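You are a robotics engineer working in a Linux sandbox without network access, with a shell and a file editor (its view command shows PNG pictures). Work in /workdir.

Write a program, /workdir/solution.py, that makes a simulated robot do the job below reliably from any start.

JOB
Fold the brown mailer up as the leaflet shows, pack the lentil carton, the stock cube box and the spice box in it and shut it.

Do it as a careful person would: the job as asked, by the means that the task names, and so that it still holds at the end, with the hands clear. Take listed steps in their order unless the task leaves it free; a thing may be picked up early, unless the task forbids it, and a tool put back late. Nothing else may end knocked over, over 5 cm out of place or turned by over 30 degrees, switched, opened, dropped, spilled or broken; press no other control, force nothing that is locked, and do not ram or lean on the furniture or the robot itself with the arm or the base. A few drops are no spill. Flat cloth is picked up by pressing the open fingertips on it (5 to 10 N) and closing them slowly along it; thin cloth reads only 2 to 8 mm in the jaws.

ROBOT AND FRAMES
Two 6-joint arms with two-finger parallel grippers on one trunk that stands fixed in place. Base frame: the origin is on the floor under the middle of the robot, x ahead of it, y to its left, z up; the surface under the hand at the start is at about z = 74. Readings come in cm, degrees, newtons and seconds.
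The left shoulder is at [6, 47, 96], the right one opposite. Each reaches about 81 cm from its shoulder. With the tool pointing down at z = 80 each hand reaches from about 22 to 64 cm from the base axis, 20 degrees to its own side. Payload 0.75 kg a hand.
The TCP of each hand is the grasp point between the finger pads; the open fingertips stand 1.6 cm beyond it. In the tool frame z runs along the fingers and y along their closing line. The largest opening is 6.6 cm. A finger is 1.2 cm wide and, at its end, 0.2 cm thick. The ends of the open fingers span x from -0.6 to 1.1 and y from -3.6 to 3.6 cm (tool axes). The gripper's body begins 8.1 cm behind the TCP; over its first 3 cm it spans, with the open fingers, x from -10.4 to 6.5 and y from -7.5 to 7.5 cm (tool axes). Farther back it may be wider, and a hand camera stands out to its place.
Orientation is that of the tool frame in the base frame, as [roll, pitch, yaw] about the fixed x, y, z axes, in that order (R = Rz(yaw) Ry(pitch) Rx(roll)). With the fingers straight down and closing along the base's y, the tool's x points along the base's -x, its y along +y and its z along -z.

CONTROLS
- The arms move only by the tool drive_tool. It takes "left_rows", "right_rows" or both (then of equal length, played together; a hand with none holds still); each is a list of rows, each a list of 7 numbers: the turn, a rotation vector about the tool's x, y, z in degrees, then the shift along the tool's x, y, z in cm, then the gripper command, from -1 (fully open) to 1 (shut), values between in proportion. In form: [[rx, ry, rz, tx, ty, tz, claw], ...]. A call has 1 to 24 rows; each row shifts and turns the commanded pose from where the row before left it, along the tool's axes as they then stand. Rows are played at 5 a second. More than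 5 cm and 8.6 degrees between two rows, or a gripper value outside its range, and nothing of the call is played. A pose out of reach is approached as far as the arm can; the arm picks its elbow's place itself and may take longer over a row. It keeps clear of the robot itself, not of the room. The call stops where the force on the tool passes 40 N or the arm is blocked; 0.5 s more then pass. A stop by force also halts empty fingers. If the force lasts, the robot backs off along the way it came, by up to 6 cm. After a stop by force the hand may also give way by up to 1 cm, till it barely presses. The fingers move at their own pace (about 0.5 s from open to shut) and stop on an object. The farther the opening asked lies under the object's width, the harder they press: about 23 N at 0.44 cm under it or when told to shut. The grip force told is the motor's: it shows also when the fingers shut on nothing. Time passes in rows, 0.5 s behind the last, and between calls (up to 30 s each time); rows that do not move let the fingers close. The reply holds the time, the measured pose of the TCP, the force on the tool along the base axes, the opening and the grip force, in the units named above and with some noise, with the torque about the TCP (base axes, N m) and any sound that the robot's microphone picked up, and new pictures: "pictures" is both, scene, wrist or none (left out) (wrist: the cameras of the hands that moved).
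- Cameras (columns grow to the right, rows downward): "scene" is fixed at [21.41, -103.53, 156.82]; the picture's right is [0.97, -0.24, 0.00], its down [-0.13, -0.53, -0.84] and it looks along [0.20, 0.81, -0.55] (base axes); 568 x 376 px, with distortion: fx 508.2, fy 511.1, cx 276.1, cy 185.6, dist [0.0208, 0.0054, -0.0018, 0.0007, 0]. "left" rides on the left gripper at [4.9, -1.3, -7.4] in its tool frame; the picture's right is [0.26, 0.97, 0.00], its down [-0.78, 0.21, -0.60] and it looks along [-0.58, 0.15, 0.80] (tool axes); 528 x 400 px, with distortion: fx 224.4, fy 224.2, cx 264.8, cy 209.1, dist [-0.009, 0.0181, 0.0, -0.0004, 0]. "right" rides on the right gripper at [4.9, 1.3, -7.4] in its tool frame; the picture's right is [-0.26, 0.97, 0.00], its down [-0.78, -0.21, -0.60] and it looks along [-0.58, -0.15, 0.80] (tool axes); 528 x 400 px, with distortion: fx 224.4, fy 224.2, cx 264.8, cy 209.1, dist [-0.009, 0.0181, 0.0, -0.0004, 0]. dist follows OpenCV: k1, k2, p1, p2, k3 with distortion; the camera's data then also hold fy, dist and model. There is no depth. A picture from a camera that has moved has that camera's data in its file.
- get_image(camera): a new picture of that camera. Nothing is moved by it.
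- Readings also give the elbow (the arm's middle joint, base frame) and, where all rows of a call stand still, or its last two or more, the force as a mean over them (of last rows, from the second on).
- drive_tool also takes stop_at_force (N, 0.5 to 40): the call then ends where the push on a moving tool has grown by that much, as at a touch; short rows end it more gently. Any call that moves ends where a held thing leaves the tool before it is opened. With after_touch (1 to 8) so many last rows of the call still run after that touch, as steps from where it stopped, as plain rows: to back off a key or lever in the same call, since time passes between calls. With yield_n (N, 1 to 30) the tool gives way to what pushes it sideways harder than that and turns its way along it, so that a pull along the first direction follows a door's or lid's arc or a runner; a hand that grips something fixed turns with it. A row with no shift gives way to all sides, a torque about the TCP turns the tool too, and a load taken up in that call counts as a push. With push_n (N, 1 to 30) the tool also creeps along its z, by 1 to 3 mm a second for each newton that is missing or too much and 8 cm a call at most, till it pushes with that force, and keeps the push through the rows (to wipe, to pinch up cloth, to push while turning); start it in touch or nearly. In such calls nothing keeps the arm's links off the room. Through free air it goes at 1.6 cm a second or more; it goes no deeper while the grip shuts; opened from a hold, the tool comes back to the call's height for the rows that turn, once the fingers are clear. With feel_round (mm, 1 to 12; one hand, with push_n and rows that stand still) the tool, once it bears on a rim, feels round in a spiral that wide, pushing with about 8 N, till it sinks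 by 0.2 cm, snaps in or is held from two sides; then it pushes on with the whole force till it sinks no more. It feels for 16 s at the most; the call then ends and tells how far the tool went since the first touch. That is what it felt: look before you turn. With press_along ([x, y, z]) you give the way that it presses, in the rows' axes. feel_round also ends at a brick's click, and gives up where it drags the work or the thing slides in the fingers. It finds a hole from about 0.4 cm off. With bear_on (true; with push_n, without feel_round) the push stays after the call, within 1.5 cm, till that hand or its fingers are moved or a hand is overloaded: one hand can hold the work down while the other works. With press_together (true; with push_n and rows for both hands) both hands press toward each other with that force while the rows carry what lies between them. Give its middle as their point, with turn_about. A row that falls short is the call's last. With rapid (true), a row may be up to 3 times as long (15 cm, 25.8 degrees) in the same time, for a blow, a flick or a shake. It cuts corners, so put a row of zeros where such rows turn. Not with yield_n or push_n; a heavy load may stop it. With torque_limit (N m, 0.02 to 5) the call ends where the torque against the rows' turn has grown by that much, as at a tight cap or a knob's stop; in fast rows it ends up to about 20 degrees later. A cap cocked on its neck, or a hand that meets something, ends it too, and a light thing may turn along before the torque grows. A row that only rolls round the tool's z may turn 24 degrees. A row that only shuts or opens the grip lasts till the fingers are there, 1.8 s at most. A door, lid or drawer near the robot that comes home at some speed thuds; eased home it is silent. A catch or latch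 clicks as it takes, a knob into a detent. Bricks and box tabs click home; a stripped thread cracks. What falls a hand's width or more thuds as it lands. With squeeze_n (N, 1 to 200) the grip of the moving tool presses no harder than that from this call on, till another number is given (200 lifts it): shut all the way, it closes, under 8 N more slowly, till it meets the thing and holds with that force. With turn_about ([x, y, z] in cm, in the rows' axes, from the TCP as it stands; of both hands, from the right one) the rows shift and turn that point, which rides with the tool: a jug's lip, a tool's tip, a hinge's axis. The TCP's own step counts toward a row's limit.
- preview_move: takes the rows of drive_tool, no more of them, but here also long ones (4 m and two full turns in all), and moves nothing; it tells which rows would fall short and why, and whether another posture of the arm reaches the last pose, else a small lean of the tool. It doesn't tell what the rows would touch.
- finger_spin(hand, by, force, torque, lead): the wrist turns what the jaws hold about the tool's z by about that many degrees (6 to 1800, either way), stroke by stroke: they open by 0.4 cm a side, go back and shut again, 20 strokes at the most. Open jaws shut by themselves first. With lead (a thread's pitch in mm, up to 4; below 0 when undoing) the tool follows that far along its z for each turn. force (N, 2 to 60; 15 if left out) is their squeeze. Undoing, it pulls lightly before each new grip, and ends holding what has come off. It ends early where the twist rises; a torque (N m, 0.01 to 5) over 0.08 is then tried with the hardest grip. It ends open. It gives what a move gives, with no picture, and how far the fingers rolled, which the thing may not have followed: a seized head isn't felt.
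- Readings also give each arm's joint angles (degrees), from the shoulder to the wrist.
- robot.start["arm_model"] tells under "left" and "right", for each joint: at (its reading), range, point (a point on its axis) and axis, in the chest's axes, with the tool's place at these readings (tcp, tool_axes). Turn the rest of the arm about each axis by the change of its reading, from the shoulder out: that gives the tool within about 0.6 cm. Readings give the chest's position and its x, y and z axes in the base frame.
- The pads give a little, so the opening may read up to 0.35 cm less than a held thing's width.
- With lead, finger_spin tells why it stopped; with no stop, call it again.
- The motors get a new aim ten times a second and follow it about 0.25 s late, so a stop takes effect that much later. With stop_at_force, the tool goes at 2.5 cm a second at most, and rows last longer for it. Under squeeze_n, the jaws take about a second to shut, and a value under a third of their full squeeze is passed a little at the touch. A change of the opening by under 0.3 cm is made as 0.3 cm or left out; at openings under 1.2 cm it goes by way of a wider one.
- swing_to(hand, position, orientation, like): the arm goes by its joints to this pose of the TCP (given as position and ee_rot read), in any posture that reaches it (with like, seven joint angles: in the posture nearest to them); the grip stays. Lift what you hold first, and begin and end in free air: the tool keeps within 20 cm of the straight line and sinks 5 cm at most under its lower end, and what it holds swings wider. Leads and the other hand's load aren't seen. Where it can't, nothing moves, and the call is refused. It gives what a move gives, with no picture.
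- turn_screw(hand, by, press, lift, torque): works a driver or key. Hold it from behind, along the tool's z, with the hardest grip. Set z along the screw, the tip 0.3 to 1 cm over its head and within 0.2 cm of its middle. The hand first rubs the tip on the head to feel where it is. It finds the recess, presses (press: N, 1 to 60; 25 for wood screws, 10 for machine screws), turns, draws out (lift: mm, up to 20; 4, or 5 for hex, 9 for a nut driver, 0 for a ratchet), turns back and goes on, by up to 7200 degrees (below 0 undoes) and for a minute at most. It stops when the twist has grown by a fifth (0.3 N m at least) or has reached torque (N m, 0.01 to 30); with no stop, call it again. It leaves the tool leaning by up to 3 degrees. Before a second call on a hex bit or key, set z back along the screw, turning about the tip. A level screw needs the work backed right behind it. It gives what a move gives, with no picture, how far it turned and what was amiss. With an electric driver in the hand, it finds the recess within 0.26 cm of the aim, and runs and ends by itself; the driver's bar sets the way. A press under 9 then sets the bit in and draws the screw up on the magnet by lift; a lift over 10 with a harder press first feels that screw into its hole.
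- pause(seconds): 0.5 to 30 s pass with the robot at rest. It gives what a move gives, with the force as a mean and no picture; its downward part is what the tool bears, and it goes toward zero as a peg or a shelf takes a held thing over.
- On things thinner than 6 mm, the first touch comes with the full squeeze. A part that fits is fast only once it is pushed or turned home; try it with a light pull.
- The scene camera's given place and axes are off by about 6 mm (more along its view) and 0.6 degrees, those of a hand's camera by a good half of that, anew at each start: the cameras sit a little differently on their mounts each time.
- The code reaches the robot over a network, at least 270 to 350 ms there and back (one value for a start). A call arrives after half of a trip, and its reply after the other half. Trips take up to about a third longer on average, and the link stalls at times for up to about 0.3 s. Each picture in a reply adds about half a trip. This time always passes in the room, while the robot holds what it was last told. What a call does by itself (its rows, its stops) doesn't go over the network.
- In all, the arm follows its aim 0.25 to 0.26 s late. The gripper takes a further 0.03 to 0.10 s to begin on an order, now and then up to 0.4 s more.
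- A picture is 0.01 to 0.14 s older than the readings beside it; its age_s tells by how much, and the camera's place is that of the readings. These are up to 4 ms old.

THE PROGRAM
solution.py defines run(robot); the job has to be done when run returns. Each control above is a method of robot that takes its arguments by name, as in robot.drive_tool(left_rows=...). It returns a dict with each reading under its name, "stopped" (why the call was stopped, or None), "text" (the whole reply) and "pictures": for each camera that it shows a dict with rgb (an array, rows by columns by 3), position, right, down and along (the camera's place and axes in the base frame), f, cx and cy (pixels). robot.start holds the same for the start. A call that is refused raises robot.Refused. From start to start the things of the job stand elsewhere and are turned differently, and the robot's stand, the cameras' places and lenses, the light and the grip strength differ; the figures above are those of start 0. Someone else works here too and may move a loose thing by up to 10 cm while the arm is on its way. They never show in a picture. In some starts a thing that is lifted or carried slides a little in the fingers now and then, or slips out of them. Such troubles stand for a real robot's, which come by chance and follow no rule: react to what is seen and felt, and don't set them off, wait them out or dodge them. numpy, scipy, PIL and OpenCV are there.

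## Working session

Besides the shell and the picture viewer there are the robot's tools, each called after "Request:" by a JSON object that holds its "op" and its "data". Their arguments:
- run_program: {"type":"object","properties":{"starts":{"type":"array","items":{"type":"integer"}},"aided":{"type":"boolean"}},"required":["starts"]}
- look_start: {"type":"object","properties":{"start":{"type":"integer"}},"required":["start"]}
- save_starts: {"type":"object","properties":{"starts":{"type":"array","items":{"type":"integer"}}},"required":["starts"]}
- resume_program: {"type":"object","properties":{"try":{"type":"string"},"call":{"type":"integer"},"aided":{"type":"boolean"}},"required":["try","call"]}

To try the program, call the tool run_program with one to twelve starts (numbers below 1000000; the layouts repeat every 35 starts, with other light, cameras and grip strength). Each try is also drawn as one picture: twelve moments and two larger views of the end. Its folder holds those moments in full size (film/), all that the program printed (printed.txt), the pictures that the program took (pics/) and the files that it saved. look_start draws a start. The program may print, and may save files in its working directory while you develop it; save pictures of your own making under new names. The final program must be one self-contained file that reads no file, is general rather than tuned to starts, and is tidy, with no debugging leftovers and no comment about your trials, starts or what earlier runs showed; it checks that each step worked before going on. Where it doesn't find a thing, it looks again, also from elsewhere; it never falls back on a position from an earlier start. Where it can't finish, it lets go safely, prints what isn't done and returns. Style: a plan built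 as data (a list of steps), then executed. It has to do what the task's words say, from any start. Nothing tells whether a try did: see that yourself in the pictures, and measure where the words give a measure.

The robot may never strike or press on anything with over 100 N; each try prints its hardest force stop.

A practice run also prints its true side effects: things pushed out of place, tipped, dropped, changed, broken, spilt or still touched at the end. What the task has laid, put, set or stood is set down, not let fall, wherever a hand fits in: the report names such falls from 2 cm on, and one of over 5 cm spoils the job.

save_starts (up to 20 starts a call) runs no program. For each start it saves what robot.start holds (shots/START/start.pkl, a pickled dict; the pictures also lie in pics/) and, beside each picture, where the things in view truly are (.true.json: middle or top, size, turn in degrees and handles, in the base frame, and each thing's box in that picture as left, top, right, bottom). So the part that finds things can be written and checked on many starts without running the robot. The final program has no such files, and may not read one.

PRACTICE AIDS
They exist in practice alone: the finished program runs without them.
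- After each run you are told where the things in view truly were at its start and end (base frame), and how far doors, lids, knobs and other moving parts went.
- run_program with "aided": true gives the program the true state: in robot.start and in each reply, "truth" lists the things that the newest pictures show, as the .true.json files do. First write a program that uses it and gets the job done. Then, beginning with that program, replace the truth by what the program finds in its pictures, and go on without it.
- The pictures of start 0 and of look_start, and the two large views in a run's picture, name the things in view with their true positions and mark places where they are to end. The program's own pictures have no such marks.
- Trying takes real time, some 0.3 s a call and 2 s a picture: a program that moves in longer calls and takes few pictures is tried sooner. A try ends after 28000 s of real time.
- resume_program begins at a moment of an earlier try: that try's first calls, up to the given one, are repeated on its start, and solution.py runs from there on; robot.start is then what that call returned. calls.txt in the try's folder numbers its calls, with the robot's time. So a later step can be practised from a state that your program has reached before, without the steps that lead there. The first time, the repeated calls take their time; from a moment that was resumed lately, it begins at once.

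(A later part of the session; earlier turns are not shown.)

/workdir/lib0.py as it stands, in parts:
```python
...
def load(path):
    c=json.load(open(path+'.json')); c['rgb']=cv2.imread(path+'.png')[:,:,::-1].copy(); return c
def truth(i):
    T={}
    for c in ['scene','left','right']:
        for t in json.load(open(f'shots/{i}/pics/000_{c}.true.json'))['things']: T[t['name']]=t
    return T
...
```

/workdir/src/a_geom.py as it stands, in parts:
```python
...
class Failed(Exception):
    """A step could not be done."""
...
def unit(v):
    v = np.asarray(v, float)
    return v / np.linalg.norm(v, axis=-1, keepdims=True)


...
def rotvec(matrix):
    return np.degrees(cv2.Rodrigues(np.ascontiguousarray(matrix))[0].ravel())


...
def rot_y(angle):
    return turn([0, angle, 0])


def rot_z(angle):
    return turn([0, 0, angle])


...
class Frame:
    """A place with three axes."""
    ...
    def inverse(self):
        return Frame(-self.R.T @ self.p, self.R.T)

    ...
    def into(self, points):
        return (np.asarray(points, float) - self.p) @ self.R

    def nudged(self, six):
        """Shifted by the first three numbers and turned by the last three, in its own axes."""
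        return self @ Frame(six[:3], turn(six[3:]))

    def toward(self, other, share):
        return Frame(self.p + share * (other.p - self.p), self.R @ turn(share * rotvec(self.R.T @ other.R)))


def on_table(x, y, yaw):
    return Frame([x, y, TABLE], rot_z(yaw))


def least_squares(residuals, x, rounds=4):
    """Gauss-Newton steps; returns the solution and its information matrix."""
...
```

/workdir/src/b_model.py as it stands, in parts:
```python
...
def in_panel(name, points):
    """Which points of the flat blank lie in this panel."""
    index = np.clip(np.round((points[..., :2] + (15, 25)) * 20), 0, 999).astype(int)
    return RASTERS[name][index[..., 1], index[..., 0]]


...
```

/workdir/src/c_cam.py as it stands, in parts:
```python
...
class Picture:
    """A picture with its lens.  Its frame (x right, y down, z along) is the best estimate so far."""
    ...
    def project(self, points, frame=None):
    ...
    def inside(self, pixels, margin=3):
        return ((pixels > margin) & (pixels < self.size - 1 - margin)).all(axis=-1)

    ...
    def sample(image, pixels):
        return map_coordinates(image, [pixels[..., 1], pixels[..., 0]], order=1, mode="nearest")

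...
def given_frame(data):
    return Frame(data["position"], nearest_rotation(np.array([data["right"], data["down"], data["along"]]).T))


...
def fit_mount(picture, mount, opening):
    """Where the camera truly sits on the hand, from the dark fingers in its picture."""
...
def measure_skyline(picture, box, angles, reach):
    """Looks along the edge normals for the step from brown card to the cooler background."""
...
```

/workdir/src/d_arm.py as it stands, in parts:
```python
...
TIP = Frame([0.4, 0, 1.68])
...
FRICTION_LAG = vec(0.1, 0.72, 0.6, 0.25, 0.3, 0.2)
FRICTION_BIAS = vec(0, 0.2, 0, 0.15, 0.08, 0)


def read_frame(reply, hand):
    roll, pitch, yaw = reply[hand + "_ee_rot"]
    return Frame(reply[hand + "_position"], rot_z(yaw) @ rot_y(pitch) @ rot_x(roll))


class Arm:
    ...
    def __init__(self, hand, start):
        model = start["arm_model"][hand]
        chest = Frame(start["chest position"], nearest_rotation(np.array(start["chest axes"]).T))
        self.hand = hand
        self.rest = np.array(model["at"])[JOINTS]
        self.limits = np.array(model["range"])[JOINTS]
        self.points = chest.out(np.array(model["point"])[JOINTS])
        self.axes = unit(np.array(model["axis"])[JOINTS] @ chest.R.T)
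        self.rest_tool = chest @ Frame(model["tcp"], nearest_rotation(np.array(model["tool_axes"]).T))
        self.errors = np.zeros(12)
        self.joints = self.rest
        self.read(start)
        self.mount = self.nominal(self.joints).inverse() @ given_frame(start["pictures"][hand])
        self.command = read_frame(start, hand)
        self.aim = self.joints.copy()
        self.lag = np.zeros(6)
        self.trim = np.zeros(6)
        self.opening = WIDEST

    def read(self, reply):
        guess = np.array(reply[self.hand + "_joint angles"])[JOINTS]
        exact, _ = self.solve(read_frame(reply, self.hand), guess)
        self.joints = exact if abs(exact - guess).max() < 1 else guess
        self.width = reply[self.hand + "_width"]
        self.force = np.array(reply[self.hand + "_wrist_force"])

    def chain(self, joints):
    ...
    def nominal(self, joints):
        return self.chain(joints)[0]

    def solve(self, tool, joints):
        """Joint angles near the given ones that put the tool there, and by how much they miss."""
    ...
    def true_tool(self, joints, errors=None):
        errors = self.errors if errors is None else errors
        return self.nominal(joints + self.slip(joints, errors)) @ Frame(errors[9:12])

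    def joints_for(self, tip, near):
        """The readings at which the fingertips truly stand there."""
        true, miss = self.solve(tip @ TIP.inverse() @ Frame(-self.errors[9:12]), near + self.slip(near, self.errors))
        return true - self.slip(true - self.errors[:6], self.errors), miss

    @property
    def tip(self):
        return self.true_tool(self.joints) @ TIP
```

```bash
cd /workdir; cat > src/e_cell.py <<'E'

# ---------------------------------------------------------------- moving and looking

class Goal:
    """Where the fingertips are to be, how far open, and how fast they go there (cm a row)."""

    def __init__(self, tip, opening=None, pace=2.5):
        self.tip, self.opening, self.pace = tip, opening, pace


class Cell:
    """The robot, with its estimates of its own errors and of where the mailer is."""

    def __init__(self, robot):
        self.robot = robot
        self.reply = robot.start
        self.arms = {hand: Arm(hand, robot.start) for hand in HANDS}
        self.scene = given_frame(robot.start["pictures"]["scene"])
        self.box = None
        self.angles = {}
        self.views = []

    def take(self, reply):
        if "left_position" in reply:
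            self.reply = reply
            for arm in self.arms.values():
                arm.read(reply)
        return reply

    def picture(self, camera, reply=None):
        data = (reply or self.take(self.robot.get_image(camera=camera)))["pictures"][camera]
        if camera == "scene":
            return Picture(data, self.scene)
        arm = self.arms[camera]
        return Picture(data, arm.true_tool(arm.joints) @ arm.mount, camera, arm.joints)

    def planned_tip(self, hand):
        arm = self.arms[hand]
        return arm.true_tool(arm.aim) @ TIP

    def sample_paths(self, paths):
        """One (tip, opening) a row for each hand; the hands pass their n-th goals together."""
        rows = {hand: [] for hand in paths}
        last = {hand: (self.planned_tip(hand), self.arms[hand].opening) for hand in paths}
        for index in range(max(map(len, paths.values()))):
            goals = {hand: path[min(index, len(path) - 1)] for hand, path in paths.items()}
            count = 1
            for hand, goal in goals.items():
                tip = last[hand][0]
                swing = np.linalg.norm(rotvec(tip.R.T @ goal.tip.R)) / min(7.0, 2 + 3 * goal.pace)
                count = max(count, int(np.ceil(max(np.linalg.norm(goal.tip.p - tip.p) / goal.pace, swing) - 1e-6)))
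            for hand, goal in goals.items():
                tip, opening = last[hand]
                last[hand] = (goal.tip, opening if goal.opening is None else goal.opening)
                rows[hand] += [(tip.toward(goal.tip, (k + 1) / count), last[hand][1]) for k in range(count)]
        return rows

    def play(self, commands, **options):
        """Sends the hands through these commanded (frame, opening) pairs; returns why it stopped, if it did."""
        for first in range(0, len(next(iter(commands.values()))), 24):
            rows = {}
            for hand, frames in commands.items():
                arm, rows[hand + "_rows"] = self.arms[hand], []
                for frame, opening in frames[first:first + 24]:
                    step = arm.command.inverse() @ frame
                    spin = rotvec(step.R)
                    share = min(1, 8.5 / max(np.linalg.norm(spin), 1e-9), 4.9 / max(np.linalg.norm(step.p), 1e-9))
                    row = np.r_[share * spin, share * step.p, np.clip(1 - 2 * opening / WIDEST, -1, 1)]
                    rows[hand + "_rows"].append([float(v) for v in row])
                    arm.command, arm.opening = arm.command.nudged(np.r_[row[3:6], row[:3]]), opening
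            reply = self.take(self.robot.drive_tool(pictures="none", **rows, **options))
            if reply["stopped"] or "out of reach" in reply["text"]:
                for hand in commands:
                    arm = self.arms[hand]
                    arm.command, arm.aim, arm.lag = read_frame(reply, hand), arm.joints, np.zeros(6)
                return reply["stopped"] or "out of reach"
        return None

    def move(self, settle=0, **given):
        """Moves through a list of goals for each hand named, leading each joint by its friction."""
        paths = {hand: given.pop(hand) for hand in HANDS if hand in given}
        commands = {}
        for hand, rows in self.sample_paths(paths).items():
            arm, commands[hand] = self.arms[hand], []
            joints, lag = arm.aim, arm.lag
            for tip, opening in rows:
                new, miss = arm.joints_for(tip, joints)
                if miss > 0.5:
                    raise Failed(f"the {hand} hand cannot reach {np.round(tip.p, 1)}")
                joints, lag = new, np.clip(lag + 8 * (new - joints), -FRICTION_LAG, FRICTION_LAG)
                commands[hand].append((arm.nominal(joints + lag - FRICTION_BIAS), opening))
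            commands[hand] = (commands[hand], joints, lag)
        for hand, (frames, joints, lag) in commands.items():
            commands[hand], self.arms[hand].aim, self.arms[hand].lag = frames, joints, lag
        stopped = self.play(commands, **given)
        if settle and not stopped:
            self.settle(paths, settle)
        return stopped

    def settle(self, hands, tolerance):
        """Pushes the joints that friction has left short of their aim."""
        for _ in range(5):
            commands = {}
            for hand in hands:
                arm = self.arms[hand]
                if np.linalg.norm(arm.tip.p - self.planned_tip(hand).p) > tolerance:
                    short = arm.aim - arm.joints
                    leading = np.sign(short) * arm.lag > 0.6 * FRICTION_LAG
                    pushed = np.where(leading, arm.lag + short, 0.75 * np.sign(short) * FRICTION_LAG)
                    arm.lag = np.clip(np.where(abs(short) > 0.04, pushed, arm.lag), -FRICTION_LAG - 1, FRICTION_LAG + 1)
                    commands[hand] = [(arm.nominal(arm.aim + arm.lag - FRICTION_BIAS), arm.opening)]
            if not commands or self.play(commands):
                return


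def tool_axes(pointing, camera_side):
    """The tool's axes with the fingers pointing that way and the hand camera toward that side."""
    z = unit(pointing)
    y = unit(np.cross(z, camera_side))
    return np.array([np.cross(y, z), y, z]).T


def posture(heading, lean=0.0, roll=0.0):
    """Fingers leaning by `lean` toward `heading` with the camera behind them, then rolled about themselves."""
    return rot_z(heading) @ rot_y(-lean) @ np.diag([-1.0, 1, -1]) @ rot_z(roll)


MIRROR = np.diag([1.0, -1, 1])


def sided(hand, p, R):
    """A pose written for the right hand, or its mirror image for the left."""
    return Frame(p, R) if hand == "right" else Frame(MIRROR @ np.asarray(p, float), MIRROR @ R @ MIRROR)

E
cat > src/f_find.py <<'E'

# ---------------------------------------------------------------- finding the blank, and calibrating on it

def top_view(picture, z, step):
    """The pixels of a grid on a level plane, with which of them the picture shows."""
    x, y = np.meshgrid(np.arange(5, 80, step), np.arange(-50, 50, step), indexing="ij")
    grid = np.stack([x, y, np.full_like(x, z)], axis=-1)
    pixels = picture.project(grid)
    return grid, pixels, picture.inside(pixels) & (picture.sample(picture.free, pixels) > 0.99)


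def find_blank(pictures):
    """The place of the flat blank that best matches the brown in these pictures, and how well it does."""
    step, evidence = 0.5, 0
    for picture in pictures:
        grid, pixels, shown = top_view(picture, TABLE + CARD, step)
        brown = (picture.sample(picture.warmth, pixels) - picture.cool) / (picture.warm - picture.cool)
        brown[(abs(picture.sample(picture.green, pixels)) > 0.09) | (brown > 2.2)] = 0
        evidence = evidence + shown * np.clip(2 * brown - 1, -1, 1)
    evidence = np.pad(np.clip(evidence, -1, 1), 64).astype(np.float32)
    x, y = np.meshgrid(*[np.arange(-64, 65) * step] * 2, indexing="ij")
    best = (-1, None)
    for yaw in np.arange(-60, 61, 2.0):
        flat = np.stack([x, y, 0 * x], axis=-1) @ rot_z(yaw)
        card = np.any([in_panel(name, flat) for name in PANELS], axis=0).astype(np.uint8)
        rim = cv2.dilate(card, np.ones((9, 9), np.uint8)) - card
        match = cv2.matchTemplate(evidence, card.astype(np.float32) - rim, cv2.TM_CCORR) / (card.sum() + rim.sum())
        index = np.unravel_index(match.argmax(), match.shape)
        if match[index] > best[0]:
            best = (match[index], on_table(*grid[index][:2], yaw))
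    return best[1], best[0]


def fit_camera(picture, box, angles, spread, reaches):
    """Moves the picture's frame till the mailer's edges fit; returns the fit's information and its size."""
    start, change = picture.frame, np.zeros(6)
    for reach in reaches:
        _, flat, seen, normal = measure_skyline(picture, box, angles, reach)
        points = box.out(flat)

        def gaps(x):
            return ((picture.project(points, start.nudged(x)) - seen) * normal).sum(axis=1)
        for _ in range(3):
            weight = 1 / (1 + (gaps(change) / (0.25 * reach)) ** 2)
            change, information = least_squares(lambda x: np.r_[gaps(x) * weight, x / spread], change, 1)
        picture.frame = start.nudged(change)
    return information, int((abs(gaps(change)) < 0.7).sum())


def add_view(cell, picture, rough):
    """Keeps a picture of the flat blank for the calibration, if enough of its outline fits."""
    spread = vec(0.8, 0.8, 0.8, 2.5, 2.5, 2.5) if rough else vec(0.4, 0.4, 0.4, 1, 1, 1)
    information, count = fit_camera(picture, cell.box, {}, spread, (24, 16, 10, 6, 3, 3) if rough else (10, 6, 3, 3))
    if count >= 50:
        floor = np.diag(vec(0.05, 0.05, 0.05, 0.15, 0.15, 0.15) ** 2) * (1 if picture.hand else 0.05)
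        weight = np.linalg.cholesky(np.linalg.inv(np.linalg.inv(information) + floor)).T
        cell.views.append((picture.hand, picture.joints, cell.box.inverse() @ picture.frame, weight))
    return count >= 50


def calibrate(cell):
    """Fits both arms' errors, the scene camera and the blank's place to all views of the flat blank."""
    scene = given_frame(cell.robot.start["pictures"]["scene"])
    spread = np.r_[np.tile([1.0, 1.0, 1.2, 2.5, 2.0, 2.5, 0.3, 0.3, 0.3, 0.06, 0.06, 0.12], 2),
                   [0.5, 0.5, 0.8, 0.4, 0.4, 0.4], [20, 20, 40]]
    start = cell.box

    def unpack(x):
        return {"left": x[:12], "right": x[12:24]}, scene.nudged(x[24:30]), start.nudged([*x[30:32], 0, 0, 0, x[32]])

    def misfits(x):
        errors, scene_frame, box = unpack(x)
        result = []
        for hand, joints, seen, weight in cell.views:
            arm = cell.arms.get(hand)
            camera = arm.true_tool(joints, errors[hand]) @ arm.mount if hand else scene_frame
            gap = (box @ seen).inverse() @ camera
            result.append(weight @ np.r_[gap.p, rotvec(gap.R)])
        return np.array(result)

    x, trust = np.zeros(33), np.ones((len(cell.views), 1))
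    for _ in range(4):
        x, _ = least_squares(lambda x: np.r_[(misfits(x) * trust).ravel(), x / spread], x, 1)
        sizes = np.linalg.norm(misfits(x), axis=1, keepdims=True)
        trust = 1 / np.sqrt(1 + (sizes / 6) ** 2)
    errors, cell.scene, cell.box = unpack(x)
    for hand, arm in cell.arms.items():
        arm.errors = errors[hand]
    return sizes.ravel()


LOOKOUTS = [((-2, -17, 19), (50, -5, 0)), ((0, -15, 9), (90, 0, 0)), ((-1, -12, 9), (90, 35, 70)),
            ((-4, -8, 9), (10, 20, 0)), ((2, -10, 9), (70, 35, -60))]


def survey(cell):
    """Finds the blank and learns each arm's errors from several views of it."""
    start = cell.robot.start
    for hand, arm in cell.arms.items():
        arm.mount, share = fit_mount(cell.picture(hand, start), arm.mount, arm.width)
        if share < 0.5:
            raise Failed(f"the {hand} camera does not show its fingers")
    pictures = [cell.picture(camera, start) for camera in ("scene", *HANDS)]
    cell.box, match = find_blank(pictures)
    for picture in pictures:
        add_view(cell, picture, True)
    calibrate(cell)
    for number, (p, angles) in enumerate(LOOKOUTS):
        centre = on_table(min(cell.box.p[0], 34), cell.box.p[1] / 2, 0)
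        cell.move(**{hand: [Goal(centre @ sided(hand, p, posture(*angles)), WIDEST, 4)] for hand in HANDS})
        for hand in HANDS:
            add_view(cell, cell.picture(hand), number < 2)
        sizes = calibrate(cell)
    return match, sizes

E
cat > src/dev.py <<'E'

# ================= dev harness
import pickle, traceback
np.set_printoptions(linewidth=200, suppress=True, precision=2)
LOG = []
SHORT = {'front wall':'F','back wall':'B','lid':'lid','tuck flap':'flap'}
for _h in HANDS:
    for _a,_b in (('front ear','fe'),('back ear','be'),('outer wall','o'),('wall top','t'),('inner wall','i'),('lid wing','w')): SHORT[_h+' '+_a]=_h[0].upper()+_b
def truth_of(reply):
    T={t['name']:t for t in reply.get('truth',[])}
    return T
def show(cell, tag, cams=('scene',)):
    T={}
    for c in cams:
        r=cell.take(cell.robot.get_image(camera=c)); T.update(truth_of(r))
        pic=cell.picture(c,r)
        LOG.append(dict(tag=tag,cam=c,data=r['pictures'][c],frame=(pic.frame.p,pic.frame.R),box=(cell.box.p,cell.box.R),truth=truth_of(r),angles=dict(cell.angles),tips={h:(a.tip.p,a.tip.R,a.width) for h,a in cell.arms.items()}))
    m=T.get('brown mailer')
    s=' '.join(f"{v}={T['brown mailer '+k]['now']:.0f}" for k,v in SHORT.items() if 'brown mailer '+k in T and abs(T['brown mailer '+k]['now'])>=1)
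    print(f"[{tag}]", (f"box {m['centre']} {m['yaw']+90:.0f} t{m['tilt']}" if m else ''), s)
    return T
def where(cell, tag='', hands=HANDS):
    print('  ',tag,' | '.join(f"{h[0]} {cell.box.into(cell.arms[h].tip.p)} e{cell.box.R.T@(cell.arms[h].tip.p-cell.planned_tip(h).p)} w{cell.arms[h].width} F{cell.arms[h].force.round(0)}" for h in hands), cell.reply['stopped'] or '')
def save_state(cell,name):
    pickle.dump(dict(box=(cell.box.p,cell.box.R),scene=(cell.scene.p,cell.scene.R),angles=cell.angles,extra=getattr(cell,'extra',None),arms={h:dict(errors=a.errors,mount=(a.mount.p,a.mount.R),command=(a.command.p,a.command.R),aim=a.aim,lag=a.lag,opening=a.opening) for h,a in cell.arms.items()}),open(f'state_{name}.pkl','wb'))
def run(robot):
    cell=Cell(robot)
    try: experiment(cell)
    except Exception: print(traceback.format_exc()[-900:])
    pickle.dump(LOG,open('log.pkl','wb'))
E
cat > build.sh <<'E'
#!/bin/bash
cd /workdir; cat src/[a-z]_*.py src/dev.py ${1:-exp.py} > solution.py; python3 -c "import ast;ast.parse(open('solution.py').read())"
E
chmod +x build.sh
cat > t2.py <<'E'
import pickle,glob,time
for f in sorted(glob.glob('src/[a-z]_*.py')): exec(open(f).read())
from lib0 import truth
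np.set_printoptions(linewidth=200,suppress=True,precision=2)
class R: pass
for i in range(35):
    r=R(); r.start=start=pickle.load(open(f'shots/{i}/start.pkl','rb')); cell=Cell(r); t=time.time(); sh=[]
    for hand, arm in cell.arms.items():
        arm.mount, share = fit_mount(cell.picture(hand, start), arm.mount, arm.width); sh.append(round(float(share),2))
    pictures = [cell.picture(camera, start) for camera in ("scene", *HANDS)]
    cell.box, match = find_blank(pictures); m=truth(i)['brown mailer']
    e=lambda:np.r_[cell.box.p[:2]-m['centre'][:2],rotvec(cell.box.R)[2]-m['yaw']-90]
    e0=e(); ok=[int(add_view(cell,p,True)) for p in pictures]; s=calibrate(cell)
    print(i,sh,round(float(match),2),e0,ok,s,e(),round(time.time()-t,1))
E
python3 t2.py
```

```text
0 [1.0, 1.0] 0.88 [-0.6 -0.1 -1. ] [1, 1, 1] [0.06 0.49 0.44] [-0.04 -0.28 -0.1 ] 0.9
1 [1.0, 1.0] 0.86 [ 0.3  0.5 -2. ] [1, 1, 1] [0.23 0.39 0.43] [-0.74 -0.17 -0.07] 0.9
2 [1.0, 0.98] 0.79 [-0.2  0.8 -2. ] [1, 1, 1] [0.34 0.38 0.52] [ 0.08 -0.06  0.1 ] 0.8
3 [0.95, 1.0] 0.91 [-0.8 -0.6 -0. ] [1, 1, 1] [0.61 0.65 0.31] [0.06 0.09 0.39] 0.8
4 [0.95, 0.98] 0.84 [0.4 1.1 1. ] [1, 1, 1] [0.66 0.7  0.89] [-0.47  0.12  0.26] 0.8
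5 [0.98, 0.95] 0.77 [ 1.8 -0.2  1. ] [1, 1, 0] [0.53 0.25] [ 0.88 -0.16  0.18] 0.8
6 [0.98, 1.0] 0.66 [ 0.7  0.5 -2. ] [1, 1, 1] [0.42 0.7  0.44] [ 0.15  0.38 -0.68] 0.8
7 [0.97, 1.0] 0.81 [0.4 0.7 1. ] [1, 1, 1] [0.44 0.55 0.87] [-0.02 -0.08  0.62] 0.7
8 [1.0, 0.97] 0.88 [ 0.9 -1.   4. ] [1, 1, 1] [1.25 1.07 0.27] [-0.66  0.07  0.92] 0.7
9 [0.97, 1.0] 0.86 [-0.9  0.4 -1. ] [1, 1, 1] [0.25 0.64 0.82] [-0.33  0.13 -0.58] 0.8
10 [1.0, 1.0] 0.81 [ 1.5 -0.3 -1. ] [1, 1, 1] [0.91 0.69 0.75] [ 0.83 -0.17  0.31] 0.9
11 [0.98, 0.98] 0.82 [ 0.  -0.4  0. ] [1, 1, 1] [0.63 0.13 0.27] [-0.18 -0.29 -0.45] 0.9
12 [1.0, 1.0] 0.9 [ 0.1 -0.3 -0. ] [1, 1, 1] [0.28 0.38 0.08] [ 0.27  0.04 -0.04] 1.0
13 [0.98, 0.98] 0.72 [ 0.5  1.2 -2. ] [1, 1, 1] [1.6  0.28 0.51] [-0.29  0.14 -1.2 ] 0.9
14 [0.98, 1.0] 0.76 [0.2 2.  1. ] [1, 1, 1] [0.46 0.85 0.31] [0.4  0.54 0.23] 1.0
15 [1.0, 0.98] 0.83 [-0.6 -1.1  0. ] [1, 1, 1] [0.32 0.93 1.33] [-0.19  0.07  0.05] 0.9
16 [0.97, 0.97] 0.78 [-0.2 -0.6  0. ] [1, 1, 1] [0.68 0.22 0.39] [ 0.17 -0.38 -0.38] 1.0
17 [0.93, 1.0] 0.76 [-0.9 -0.2  0. ] [1, 1, 1] [0.27 0.22 0.19] [-0.84  0.13  0.06] 1.0
18 [0.97, 0.98] 0.84 [-0.1  1.2 -3. ] [1, 1, 1] [1.37 0.21 0.62] [-0.05 -0.15 -0.63] 0.9
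19 [1.0, 1.0] 0.78 [ 1.  -0.1 -2. ] [1, 1, 1] [0.65 0.83 0.55] [ 0.   -0.23 -0.75] 0.9
20 [0.98, 1.0] 0.83 [ 1.4 -0.4 -1. ] [1, 1, 1] [0.5  0.91 0.04] [ 0.06 -0.59 -0.39] 1.0
21 [1.0, 0.98] 0.71 [ 1.   0.3 -3. ] [1, 0, 1] [2.83 0.22] [-1.13  0.33 -0.72] 0.9
22 [0.97, 0.98] 0.93 [-0.6 -0.4 -1. ] [1, 1, 1] [0.37 0.49 0.15] [-0.23 -0.02 -0.02] 1.0
23 [0.97, 1.0] 0.87 [ 0.3 -1.5  2. ] [1, 1, 1] [1.11 0.84 0.54] [-0.13 -0.26  0.69] 1.0
24 [0.98, 1.0] 0.81 [-0.3 -0.4 -1. ] [1, 1, 1] [0.47 0.21 0.19] [-0.07 -0.09 -0.47] 0.9
25 [0.98, 0.98] 0.9 [-0.1 -0.2  0. ] [1, 1, 1] [0.61 0.61 0.39] [-0.04 -0.06  0.33] 1.0
26 [0.98, 0.98] 0.78 [-0.1  0.8  2. ] [1, 1, 1] [0.25 0.88 0.79] [-0.21  0.13  0.62] 0.9
27 [0.98, 1.0] 0.84 [ 0.1  0.1 -1. ] [1, 1, 1] [0.37 0.15 0.83] [-0.1  -0.25 -0.32] 1.0
28 [0.95, 1.0] 0.82 [ 0.9 -1.5 -1. ] [1, 1, 1] [0.52 0.62 0.27] [ 0.38 -0.53 -0.62] 1.0
29 [0.98, 1.0] 0.9 [ 0.3 -0.9  1. ] [1, 1, 1] [0.15 0.53 0.45] [-0.51  0.08  0.06] 0.9
30 [0.98, 1.0] 0.86 [ 0.7  1.  -1. ] [1, 1, 1] [0.43 0.84 0.8 ] [ 0.02  0.1  -0.41] 1.0
31 [0.98, 0.98] 0.86 [ 0.3 -0.7  0. ] [1, 0, 1] [0.52 0.45] [ 0.33 -0.27 -0.67] 0.9
32 [0.97, 0.98] 0.93 [-0.4 -0.7  0. ] [1, 0, 1] [0.23 0.17] [ 0.33 -0.26  0.04] 0.9
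33 [0.98, 0.98] 0.89 [ 0.  -0.4  1. ] [1, 1, 1] [0.3  0.96 0.55] [-0.32 -0.11  0.08] 1.0
34 [0.95, 0.98] 0.85 [-0.5  0.7  1. ] [1, 0, 1] [0.44 0.04] [-0.1   0.1   0.51] 0.9
```

```bash
cd /workdir; cat >> src/dev.py <<'E'
def at(cell,hand,p,angles,opening=None,pace=2.5,finger=0,w=None):
    R=posture(*angles) if len(np.shape(angles))==1 else angles
    p=np.array(p,float)-R[:,1]*finger*(opening if w is None else w or 0)/2 if finger else np.array(p,float)
    return Goal(cell.box@sided(hand,p,R),opening,pace)
def load_state(cell,path):
    s=pickle.load(open(path,'rb')); cell.box=Frame(*s['box']); cell.scene=Frame(*s['scene']); cell.angles=s['angles']; cell.extra=s['extra']
    for h,d in s['arms'].items():
        a=cell.arms[h]; a.errors=d['errors']; a.mount=Frame(*d['mount']); a.command=Frame(*d['command']); a.aim=d['aim']; a.lag=d['lag']; a.opening=d['opening']
E
cat > exp.py <<'E'
def experiment(cell):
    print(survey(cell), cell.box.p, rotvec(cell.box.R), [a.errors for a in cell.arms.values()])
    save_state(cell,'survey')
    L=lambda *a,**k:at(cell,'left',*a,**k); R=lambda *a,**k:at(cell,'right',*a,**k)
    H=(90,25,0); A=(90,30,90)
    cell.move(left=[L((0,-4,2),H,6.6)],right=[R((0,-23.5,6),A,0),R((0,-23.5,1.5),A,0)],settle=0.1); where(cell)
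    for z in (0.8,0.3,0,-0.5,-1.0):
        cell.move(left=[L((0,-4,z),H,pace=0.3)],right=[R((0,-23.2,max(z-0.3,-0.3)),A,pace=0.3)]); where(cell,z)
    for y in (-22.3,-21.9,-21.5,-21.1):
        cell.move(right=[R((0,y,-0.2),A,pace=0.2)]); where(cell,y,['right'])
    show(cell,'pushed',('scene','right'))
    for z in (0.3,0.8,1.5,2.5):
        cell.move(right=[R((0,-21.1+z*z/8,z),A,pace=0.2)]); where(cell,z,['right']); show(cell,z,('right',))
    show(cell,'end')
E
./build.sh
```

```text
(no output)
```

Request:
{"op": "run_program", "data": {"starts": [0], "aided": true}}

```text
start 0: the program ran to its end; ended at 58 s after 41 calls; force stops 0; side effects: soup box is still touched; picture: runs/008_start0/film.png
truly, at the start (base frame, cm): brown mailer middle [33.6, -3.4, 74.1], turned -93.0 degrees; lentil carton middle [42.2, 25.1, 74.9], turned -101.0 degrees; brown mailer inside top [34.0, -3.4, 74.3], turned -93.0 degrees; stock cube box middle [47.4, 14.7, 74.9], turned -113.0 degrees; spice box middle [50.0, -24.7, 74.9], turned -76.0 degrees; brown mailer right outer wall middle [33.0, -16.1, 74.1], turned to -0.0 degrees (shut 90.0, open 0.0); brown mailer right wall top middle [32.8, -19.4, 74.1], turned to 0.0 degrees (shut 90.0, open 0.0); brown mailer right back ear middle [41.7, -15.9, 74.1], turned to 0.0 degrees (shut 90.0, open 0.0); brown mailer back wall middle [42.4, -3.8, 74.1], turned to -0.0 degrees (shut 90.0, open 0.0); brown mailer right front ear middle [24.4, -15.0, 74.1], turned to -0.0 degrees (shut 90.0, open 0.0); brown mailer front wall middle [24.9, -2.9, 74.1], turned to 0.0 degrees (shut 90.0, open 0.0); brown mailer right inner wall middle [32.7, -22.5, 74.1], turned to 0.0 degrees (shut 90.0, open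 0.0); brown mailer left wall top middle [34.4, 12.6, 74.1], turned to 0.0 degrees (shut 90.0, open 0.0); brown mailer left outer wall middle [34.3, 9.3, 74.1], turned to -0.0 degrees (shut 90.0, open 0.0); brown mailer left inner wall middle [34.6, 15.8, 74.1], turned to 0.0 degrees (shut 90.0, open 0.0); brown mailer right lid wing middle [50.6, -15.1, 74.1], turned to 0.0 degrees (shut 90.0, open 0.0)
truly, at the end (base frame, cm): brown mailer middle [34.3, -3.8, 74.1], turned -91.0 degrees; lentil carton middle [42.2, 25.1, 74.9], turned -101.0 degrees; brown mailer inside top [34.7, -3.8, 74.3], turned -91.0 degrees; stock cube box middle [47.4, 14.7, 74.9], turned -113.0 degrees; spice box middle [50.0, -24.7, 74.9], turned -76.0 degrees; brown mailer right inner wall middle [34.0, -23.0, 74.2], turned to -0.4 degrees (shut 90.0, open 0.0); brown mailer right wall top middle [34.0, -19.8, 74.2], turned to -0.4 degrees (shut 90.0, open 0.0); brown mailer right outer wall middle [34.1, -16.6, 74.2], turned to 0.6 degrees (shut 90.0, open 0.0); brown mailer left outer wall middle [34.5, 8.9, 74.2], turned to 0.0 degrees (shut 90.0, open 0.0); brown mailer back wall middle [43.1, -4.0, 74.2], turned to 0.0 degrees (shut 90.0, open 0.0); brown mailer front wall middle [25.5, -3.7, 74.2], turned to 0.1 degrees (shut 90.0, open 0.0); brown mailer left back ear middle [43.2, 8.1, 74.2], turned to 0.0 degrees (shut 90.0, open 0.0); brown mailer left wall top middle [34.5, 12.2, 74.2], turned to -0.0 degrees (shut 90.0, open 0.0); brown mailer right front ear middle [25.4, -15.8, 74.2], turned to 0.0 degrees (shut 90.0, open 0.0); brown mailer left front ear middle [25.8, 8.4, 74.2], turned to 0.0 degrees (shut 90.0, open 0.0); brown mailer right back ear middle [42.8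, -16.1, 74.2], turned to 0.2 degrees (shut 90.0, open 0.0)
truly, parts that move: brown mailer right outer wall turns from 90 (shut) to 0 (open) degrees: -0 at the start, -0 to 3.5 on the way, 0.6 at the end; brown mailer right wall top turns from 90 (shut) to 0 (open) degrees: 0 at the start, -0.4 to 7.4 on the way, -0.4 at the end; brown mailer right back ear turns from 90 (shut) to 0 (open) degrees: 0 at the start, 0 to 0.2 on the way, 0.2 at the end; brown mailer back wall turns from 90 (shut) to 0 (open) degrees: -0 at the start, -0 to -0 on the way, 0 at the end; brown mailer right front ear turns from 90 (shut) to 0 (open) degrees: -0 at the start, -0 to -0 on the way, 0 at the end; brown mailer front wall turns from 90 (shut) to 0 (open) degrees: 0 at the start, 0 to 0.1 on the way, 0.1 at the end; brown mailer right inner wall turns from 90 (shut) to 0 (open) degrees: 0 at the start, -0.4 to 7.3 on the way, -0.4 at the end; brown mailer left wall top turns from 90 (shut) to 0 (open) degrees: 0 at the start, 0 to 0 on the way, -0 at the end
(np.float64(0.8837993388762369), array([0.15, 1.73, 1.52, 1.49, 1.02, 0.87, 2.17, 1.82, 2.44, 2.69, 2.75, 1.63, 0.99])) [33.77 -3.56 74.  ] [ 0.    0.   -3.22] [array([ 0.34,  0.05, -0.03, -0.71, -0.87,  1.43, -0.02, -0.04,  0.05, -0.06, -0.02, -0.06]), array([ 0.79,  0.27, -0.18, -2.99,  0.19,  0.73, -0.13, -0.07,  0.07, -0.04,  0.02, -0.05])]
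    l [0.11 3.88 2.08] e[ 0.11 -0.12  0.08] w6.59 F[ 2. -2. -4.] | r [ -0.05 -23.53   1.51] e[-0.05 -0.03  0.01] w0.0 F[ 2.  1. -6.] 
   0.8 l [0.2  3.96 0.9 ] e[ 0.2  -0.04  0.1 ] w6.59 F[-4.  6.  3.] | r [  0.29 -22.83   0.72] e[0.29 0.37 0.22] w0.0 F[-3. -2.  3.] 
   0.3 l [0.24 3.9  0.62] e[ 0.24 -0.1   0.32] w6.59 F[-4.  6.  5.] | r [  0.24 -22.78   0.21] e[0.24 0.42 0.21] w0.0 F[-3. -0.  3.] 
   0 l [0.34 3.77 0.59] e[ 0.34 -0.23  0.59] w6.59 F[-6.  7.  8.] | r [  0.26 -22.89   0.05] e[0.26 0.31 0.35] w0.0 F[-8. -7. 16.] 
   -0.5 l [0.47 3.59 0.59] e[ 0.47 -0.41  1.09] w6.59 F[-4.  8. 14.] | r [  0.25 -22.9    0.04] e[0.25 0.31 0.34] w0.0 F[-8. -7. 17.] 
   -1.0 l [0.58 3.41 0.57] e[ 0.58 -0.59  1.57] w6.59 F[-6. 11. 20.] | r [  0.26 -22.89   0.04] e[0.26 0.31 0.34] w0.0 F[-8. -7. 14.] 
   -22.3 r [  0.28 -22.86   0.03] e[ 0.28 -0.56  0.23] w0.0 F[-16. -18.  24.] 
   -21.9 r [  0.48 -22.6    0.03] e[ 0.48 -0.7   0.23] w0.0 F[-14. -17.  21.] 
   -21.5 r [  1.05 -22.48   0.03] e[ 1.06 -0.98  0.23] w0.0 F[ -6. -14.  15.] 
   -21.1 r [  1.09 -22.4    0.04] e[ 1.1  -1.3   0.24] w0.0 F[ -9. -20.  21.] 
[pushed] box [34.2, -3.8, 74.1] -1 t0 
   0.3 r [  1.09 -22.36   0.32] e[ 1.09 -1.27  0.02] w0.0 F[  3. -10.  -5.] 
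[0.3] box [34.2, -3.8, 74.1] -1 t0 Ro=1
   0.8 r [  1.05 -22.37   0.76] e[ 1.05 -1.35 -0.04] w0.0 F[ 8. -9. -6.] 
[0.8] box [34.2, -3.8, 74.1] -1 t0 Ro=4
   1.5 r [  1.06 -22.27   1.51] e[ 1.06 -1.45  0.01] w0.0 F[  2. -12.  -4.] 
[1.5] box [34.2, -3.8, 74.1] -1 t0 Rt=7 Ri=7
   2.5 r [  0.2  -19.97   2.74] e[0.2  0.34 0.24] w0.0 F[-1.  0. -6.] 
[2.5] box [34.3, -3.8, 74.1] -1 t0 
[end] box [34.3, -3.8, 74.1] -1 t0
```

```bash
cd /workdir; cat > t3.py <<'E'
import pickle,glob,time
for f in sorted(glob.glob('src/[a-z]_*.py')): exec(open(f).read())
np.set_printoptions(linewidth=200,suppress=True,precision=2)
s,C=pickle.load(open('runs/007_start0/log.pkl','rb'))
for h in HANDS:
    a=Arm(h,s); T=[];E=[]
    for cmd,l in C:
        a.read(l); qc,_=a.solve(Frame(*cmd[h]),a.joints); f,P,A=a.chain(a.joints)
        T.append(-(np.cross(A,f.p-P)@a.force+A@np.array(l[h+'_moment'])*100)); E.append(qc-a.joints)
    T=np.array(T);E=np.array(E)
    for j in range(6):
        k=np.polyfit(E[:,j],T[:,j],1); print(h,j,k,np.std(T[:,j]-np.polyval(k,E[:,j])).round(1),T[:,j].std().round(1),E[:,j].std().round(2))
E
python3 t3.py
```

```text
left 0 [41.29  5.36] 55.4 55.9 0.17
left 1 [ 48.56 -23.59] 59.1 66.0 0.61
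left 2 [319.8  -22.57] 80.3 172.4 0.48
left 3 [-15.51  -0.94] 22.3 23.0 0.37
left 4 [-119.77   -4.34] 94.8 100.6 0.28
left 5 [-2.94  0.34] 4.5 4.6 0.4
right 0 [27.83  2.91] 50.0 50.2 0.15
right 1 [ 49.08 -22.24] 58.8 66.5 0.63
right 2 [283.79 -19.7 ] 76.2 157.4 0.49
right 3 [-26.87  -1.49] 19.3 20.9 0.3
right 4 [-126.31    1.62] 81.8 91.4 0.32
right 5 [-0.72 -0.01] 4.9 4.9 0.35
```

```bash
cd /workdir; cat > t3.py <<'E'
import pickle,glob,time
for f in sorted(glob.glob('src/[a-z]_*.py')): exec(open(f).read())
np.set_printoptions(linewidth=200,suppress=True,precision=2)
s,C=pickle.load(open('runs/007_start0/log.pkl','rb'))
for h in HANDS:
  a=Arm(h,s); D=[]
  for cmd,l in C:
    a.read(l); qc,_=a.solve(Frame(*cmd[h]),a.joints); f,P,A=a.chain(a.joints); D.append((np.r_[np.cross(A,f.p-P).T,A.T],qc-a.joints+FRICTION_BIAS,a.force,np.array(l[h+'_moment'])*100))
  for mode in ('inv','pinv3'):
    X=[];Y=[];XM=[];YM=[]
    for J,e,F,M in D:
        G=np.linalg.inv(J.T) if mode=='inv' else np.linalg.pinv(J[:3].T)
        X.append(-G[:3]*e);Y.append(F)
        if mode=='inv': XM.append(-G[3:]*e); YM.append(M)
    X=np.concatenate(X);Y=np.concatenate(Y); k=np.linalg.lstsq(X,Y,rcond=None)[0]; print(h,mode,k,np.std(Y-X@k),Y.std())
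    if XM:
        X=np.concatenate(XM);Y=np.concatenate(YM); k=np.linalg.lstsq(X,Y,rcond=None)[0]; print(h,'M',k,np.std(Y-X@k),Y.std())
E
python3 t3.py
```

```text
left inv [ 44.27 190.25 145.05  27.41  -9.23 -11.51] 1.359945844835319 3.6669163167080403
left M [ 5.54  3.98  3.2   5.29 20.79 -3.12] 6.839348843550306 8.904077898672224
left pinv3 [   146.8     140.41    409.54    262.56    200.37 -26170.56] 1.8518535185454805 3.6669163167080403
right inv [ 28.71 164.43 135.12 -18.79  18.02 -13.4 ] 1.4318904317865788 3.4635707867436656
right M [29.09 -0.41  6.4   5.88 19.52 -4.14] 8.119124770776674 10.4687221237687
right pinv3 [   47.6    138.36   372.92   372.58   105.17 10034.85] 1.7688713027549905 3.4635707867436656
```

```bash
cd /workdir; cat > t3.py <<'E'
import pickle,glob,time
for f in sorted(glob.glob('src/[a-z]_*.py')): exec(open(f).read())
np.set_printoptions(linewidth=200,suppress=True,precision=3)
s=pickle.load(open('shots/0/start.pkl','rb')); box=on_table(33.7,-3.5,-3)
for h,p,A,obs in (('left',(0,-4,.5),(90,25,0),[((.24,-.36,.98),(0,4,12)),((.34,-.23+.1,.3),(-2,1,3))]),('right',(0,-22.4,0),(90,30,90),[((0.02,-.87,-.1),(-8,-11,8)),((0,0,.3),(-5,-7,13))])):
    a=Arm(h,s); t=box@sided(h,p,posture(*A)); q,_=a.joints_for(t,a.joints); f,P,X=a.chain(q); J=np.cross(X,t.p-P).T
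    for K in ([75,462,396,136,65,18],[200,300,300,100,100,30]):
        C=np.radians(J/np.array(K))@J.T; print(h,q.round(0),'\n',C,np.linalg.eigvalsh(C)); 
        for d,F in obs: print('  ',d,F,'pred d',C@F,'pred F',np.linalg.solve(C,d))
E
python3 t3.py
```

```text
left [ 53.  43.  89.  30.  33. -63.] 
 [[ 0.635  0.217  0.074]
 [ 0.217  0.274 -0.091]
 [ 0.074 -0.091  0.154]] [0.048 0.277 0.738]
   (0.24, -0.36, 0.98) (0, 4, 12) pred d [ 1.754 -0.002  1.485] pred F [-1.699  3.026  8.961]
   (0.34, -0.13, 0.3) (-2, 1, 3) pred d [-0.831 -0.435  0.224] pred F [ 0.483 -0.356  1.503]
left [ 53.  43.  89.  30.  33. -63.] 
 [[ 0.3    0.034  0.09 ]
 [ 0.034  0.176 -0.122]
 [ 0.09  -0.122  0.225]] [0.048 0.281 0.372]
   (0.24, -0.36, 0.98) (0, 4, 12) pred d [ 1.209 -0.756  2.214] pred F [-1.363  2.559  6.279]
   (0.34, -0.13, 0.3) (-2, 1, 3) pred d [-0.297 -0.257  0.375] pred F [ 0.97  -0.433  0.713]
right [ 21.  24. 135.  76.  28. -47.] 
 [[ 0.264 -0.14   0.026]
 [-0.14   0.239  0.055]
 [ 0.026  0.055  0.069]] [0.028 0.152 0.393]
   (0.02, -0.87, -0.1) (-8, -11, 8) pred d [-0.369 -1.075 -0.264] pred F [-4.832 -8.021  6.802]
   (0, 0, 0.3) (-5, -7, 13) pred d [-0.006 -0.261  0.377] pred F [-2.543 -3.324  8.001]
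right [ 21.  24. 135.  76.  28. -47.] 
 [[ 0.219 -0.023  0.06 ]
 [-0.023  0.124  0.054]
 [ 0.06   0.054  0.087]] [0.028 0.16  0.243]
   (0.02, -0.87, -0.1) (-8, -11, 8) pred d [-1.013 -0.753 -0.376] pred F [ -3.246 -11.004   7.872]
   (0, 0, 0.3) (-5, -7, 13) pred d [-0.147 -0.056  0.456] pred F [-2.405 -3.612  7.326]
```

```bash
cd /workdir; python3 - <<'E'
s=open('src/d_arm.py').read()
s=s.replace('''FRICTION_BIAS = vec(0, 0.2, 0, 0.15, 0.08, 0)
''','''FRICTION_BIAS = vec(0, 0.2, 0, 0.15, 0.08, 0)
STIFFNESS = vec(110, 670, 575, 200, 95, 26)
''')
s=s.replace("        self.trim = np.zeros(6)\n","        self.push = np.zeros(3)\n")
s=s.replace('''    @property
    def tip(self):''','''    def command_for(self, joints, lag, push):
        """The pose to ask for, so that the soft joints come to these angles and the tips push with that force."""
        tool, points, axes = self.chain(joints)
        give = np.cross(axes, tool.out(TIP.p) - points) @ push / STIFFNESS
        return self.nominal(joints + lag - FRICTION_BIAS + give)

    @property
    def tip(self):''')
open('src/d_arm.py','w').write(s)
s=open('src/e_cell.py').read()
s=s.replace('''    """Where the fingertips are to be, how far open, and how fast they go there (cm a row)."""

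    def __init__(self, tip, opening=None, pace=2.5):
        self.tip, self.opening, self.pace = tip, opening, pace
''','''    """Where the fingertips are to be, how far open, how fast they go there (cm a row) and their push (N)."""

    def __init__(self, tip, opening=None, pace=2.5, push=(0, 0, 0)):
        self.tip, self.opening, self.pace, self.push = tip, opening, pace, np.asarray(push, float)
''')
s=s.replace('''One (tip, opening) a row''','One (tip, opening, push) a row')
s=s.replace("(self.planned_tip(hand), self.arms[hand].opening) for","(self.planned_tip(hand), self.arms[hand].opening, self.arms[hand].push) for")
s=s.replace('''                tip = last[hand][0]
''','''                tip, _, push = last[hand]
''')
s=s.replace('''                count = max(count, int(np.ceil(max(np.linalg.norm(goal.tip.p - tip.p) / goal.pace, swing) - 1e-6)))
''','''                travel = np.linalg.norm(goal.tip.p - tip.p) / goal.pace
                count = max(count, int(np.ceil(max(travel, swing, np.linalg.norm(goal.push - push) / 3) - 1e-6)))
''')
s=s.replace('''                tip, opening = last[hand]
                last[hand] = (goal.tip, opening if goal.opening is None else goal.opening)
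                rows[hand] += [(tip.toward(goal.tip, (k + 1) / count), last[hand][1]) for k in range(count)]
''','''                tip, opening, push = last[hand]
                last[hand] = (goal.tip, opening if goal.opening is None else goal.opening, goal.push)
                rows[hand] += [(tip.toward(goal.tip, share), last[hand][1], push + share * (goal.push - push))
                               for share in np.arange(1, count + 1) / count]
''')
s=s.replace('''                    arm.command, arm.aim, arm.lag = read_frame(reply, hand), arm.joints, np.zeros(6)
''','''                    arm.command, arm.aim = read_frame(reply, hand), arm.joints
                    arm.lag, arm.push = np.zeros(6), np.zeros(3)
''')
s=s.replace("for tip, opening in rows:","for tip, opening, push in rows:")
s=s.replace("commands[hand].append((arm.nominal(joints + lag - FRICTION_BIAS), opening))","commands[hand].append((arm.command_for(joints, lag, push), opening))")
s=s.replace('''            commands[hand] = (commands[hand], joints, lag)
        for hand, (frames, joints, lag) in commands.items():
            commands[hand], self.arms[hand].aim, self.arms[hand].lag = frames, joints, lag
''','''            ends[hand] = (joints, lag, push)
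        for hand, end in ends.items():
            self.arms[hand].aim, self.arms[hand].lag, self.arms[hand].push = end
''').replace("        commands = {}\n        for hand, rows","        commands, ends = {}, {}\n        for hand, rows")
s=s.replace("[(arm.nominal(arm.aim + arm.lag - FRICTION_BIAS), arm.opening)]","[(arm.command_for(arm.aim, arm.lag, arm.push), arm.opening)]")
open('src/e_cell.py','w').write(s)
s=open('src/dev.py').read()
s=s.replace("finger=0,w=None):","finger=0,w=None,push=(0,0,0)):").replace("return Goal(cell.box@sided(hand,p,R),opening,pace)","return Goal(cell.box@sided(hand,p,R),opening,pace,cell.box.R@sided(hand,push,R).p)")
s=s.replace("opening=a.opening)","opening=a.opening,push=a.push)").replace("a.opening=d['opening']","a.opening=d['opening']; a.push=d['push']")
open('src/dev.py','w').write(s)
E
cat > exp.py <<'E'
def experiment(cell):
    survey(cell)
    L=lambda *a,**k:at(cell,'left',*a,**k); R=lambda *a,**k:at(cell,'right',*a,**k)
    H=(90,10,0)
    cell.move(right=[R((0,-4,1.2),H,6.6)],settle=0.1)
    cell.move(right=[R((0,-4,0.4),H,pace=0.3),R((0,-4,0.4),H,push=(0,0,-14))]); where(cell,'hold',['right'])
    for lean in (8,25,45,58):
        A=(90,lean,90); f=1 if posture(*A)[2,1]<0 else -1
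        G=lambda y,z,**k:L((0,y,z),A,6.6,finger=f,**k)
        def wh(t):
            a=cell.arms['left']; print('  ',lean,t,cell.box.into(a.tip.out([0,-f*3.3,0])),a.force)
        cell.move(left=[G(-23,6),G(-23,0.8)],settle=0.1)
        cell.move(left=[G(-22.8,0,pace=0.3),G(-22.8,0,push=(0,0,-3))]); wh('down')
        cell.move(left=[G(-21.97,0,pace=0.2,push=(0,2,-3)),G(-21.97,0,push=(0,6,-3))]); wh('push')
        cell.move(left=[G(-21.97,0,push=(0,9,-1))]); wh('push');show(cell,lean,('left',))
        cell.move(left=[G(-21.97,0,push=(0,5,0)),G(-21.93,0.7,pace=0.15,push=(0,5,0))]); wh('lift');show(cell,lean,('left',))
        cell.move(left=[G(-21.3,0.7,pace=0.15,push=(0,5,0))]); wh('in');show(cell,lean,('left',))
        cell.move(left=[G(-23.5,0.7,pace=0.5),G(-23.5,4)]); show(cell,'out',('left',))
E
./build.sh
```

```text
(no output)
```

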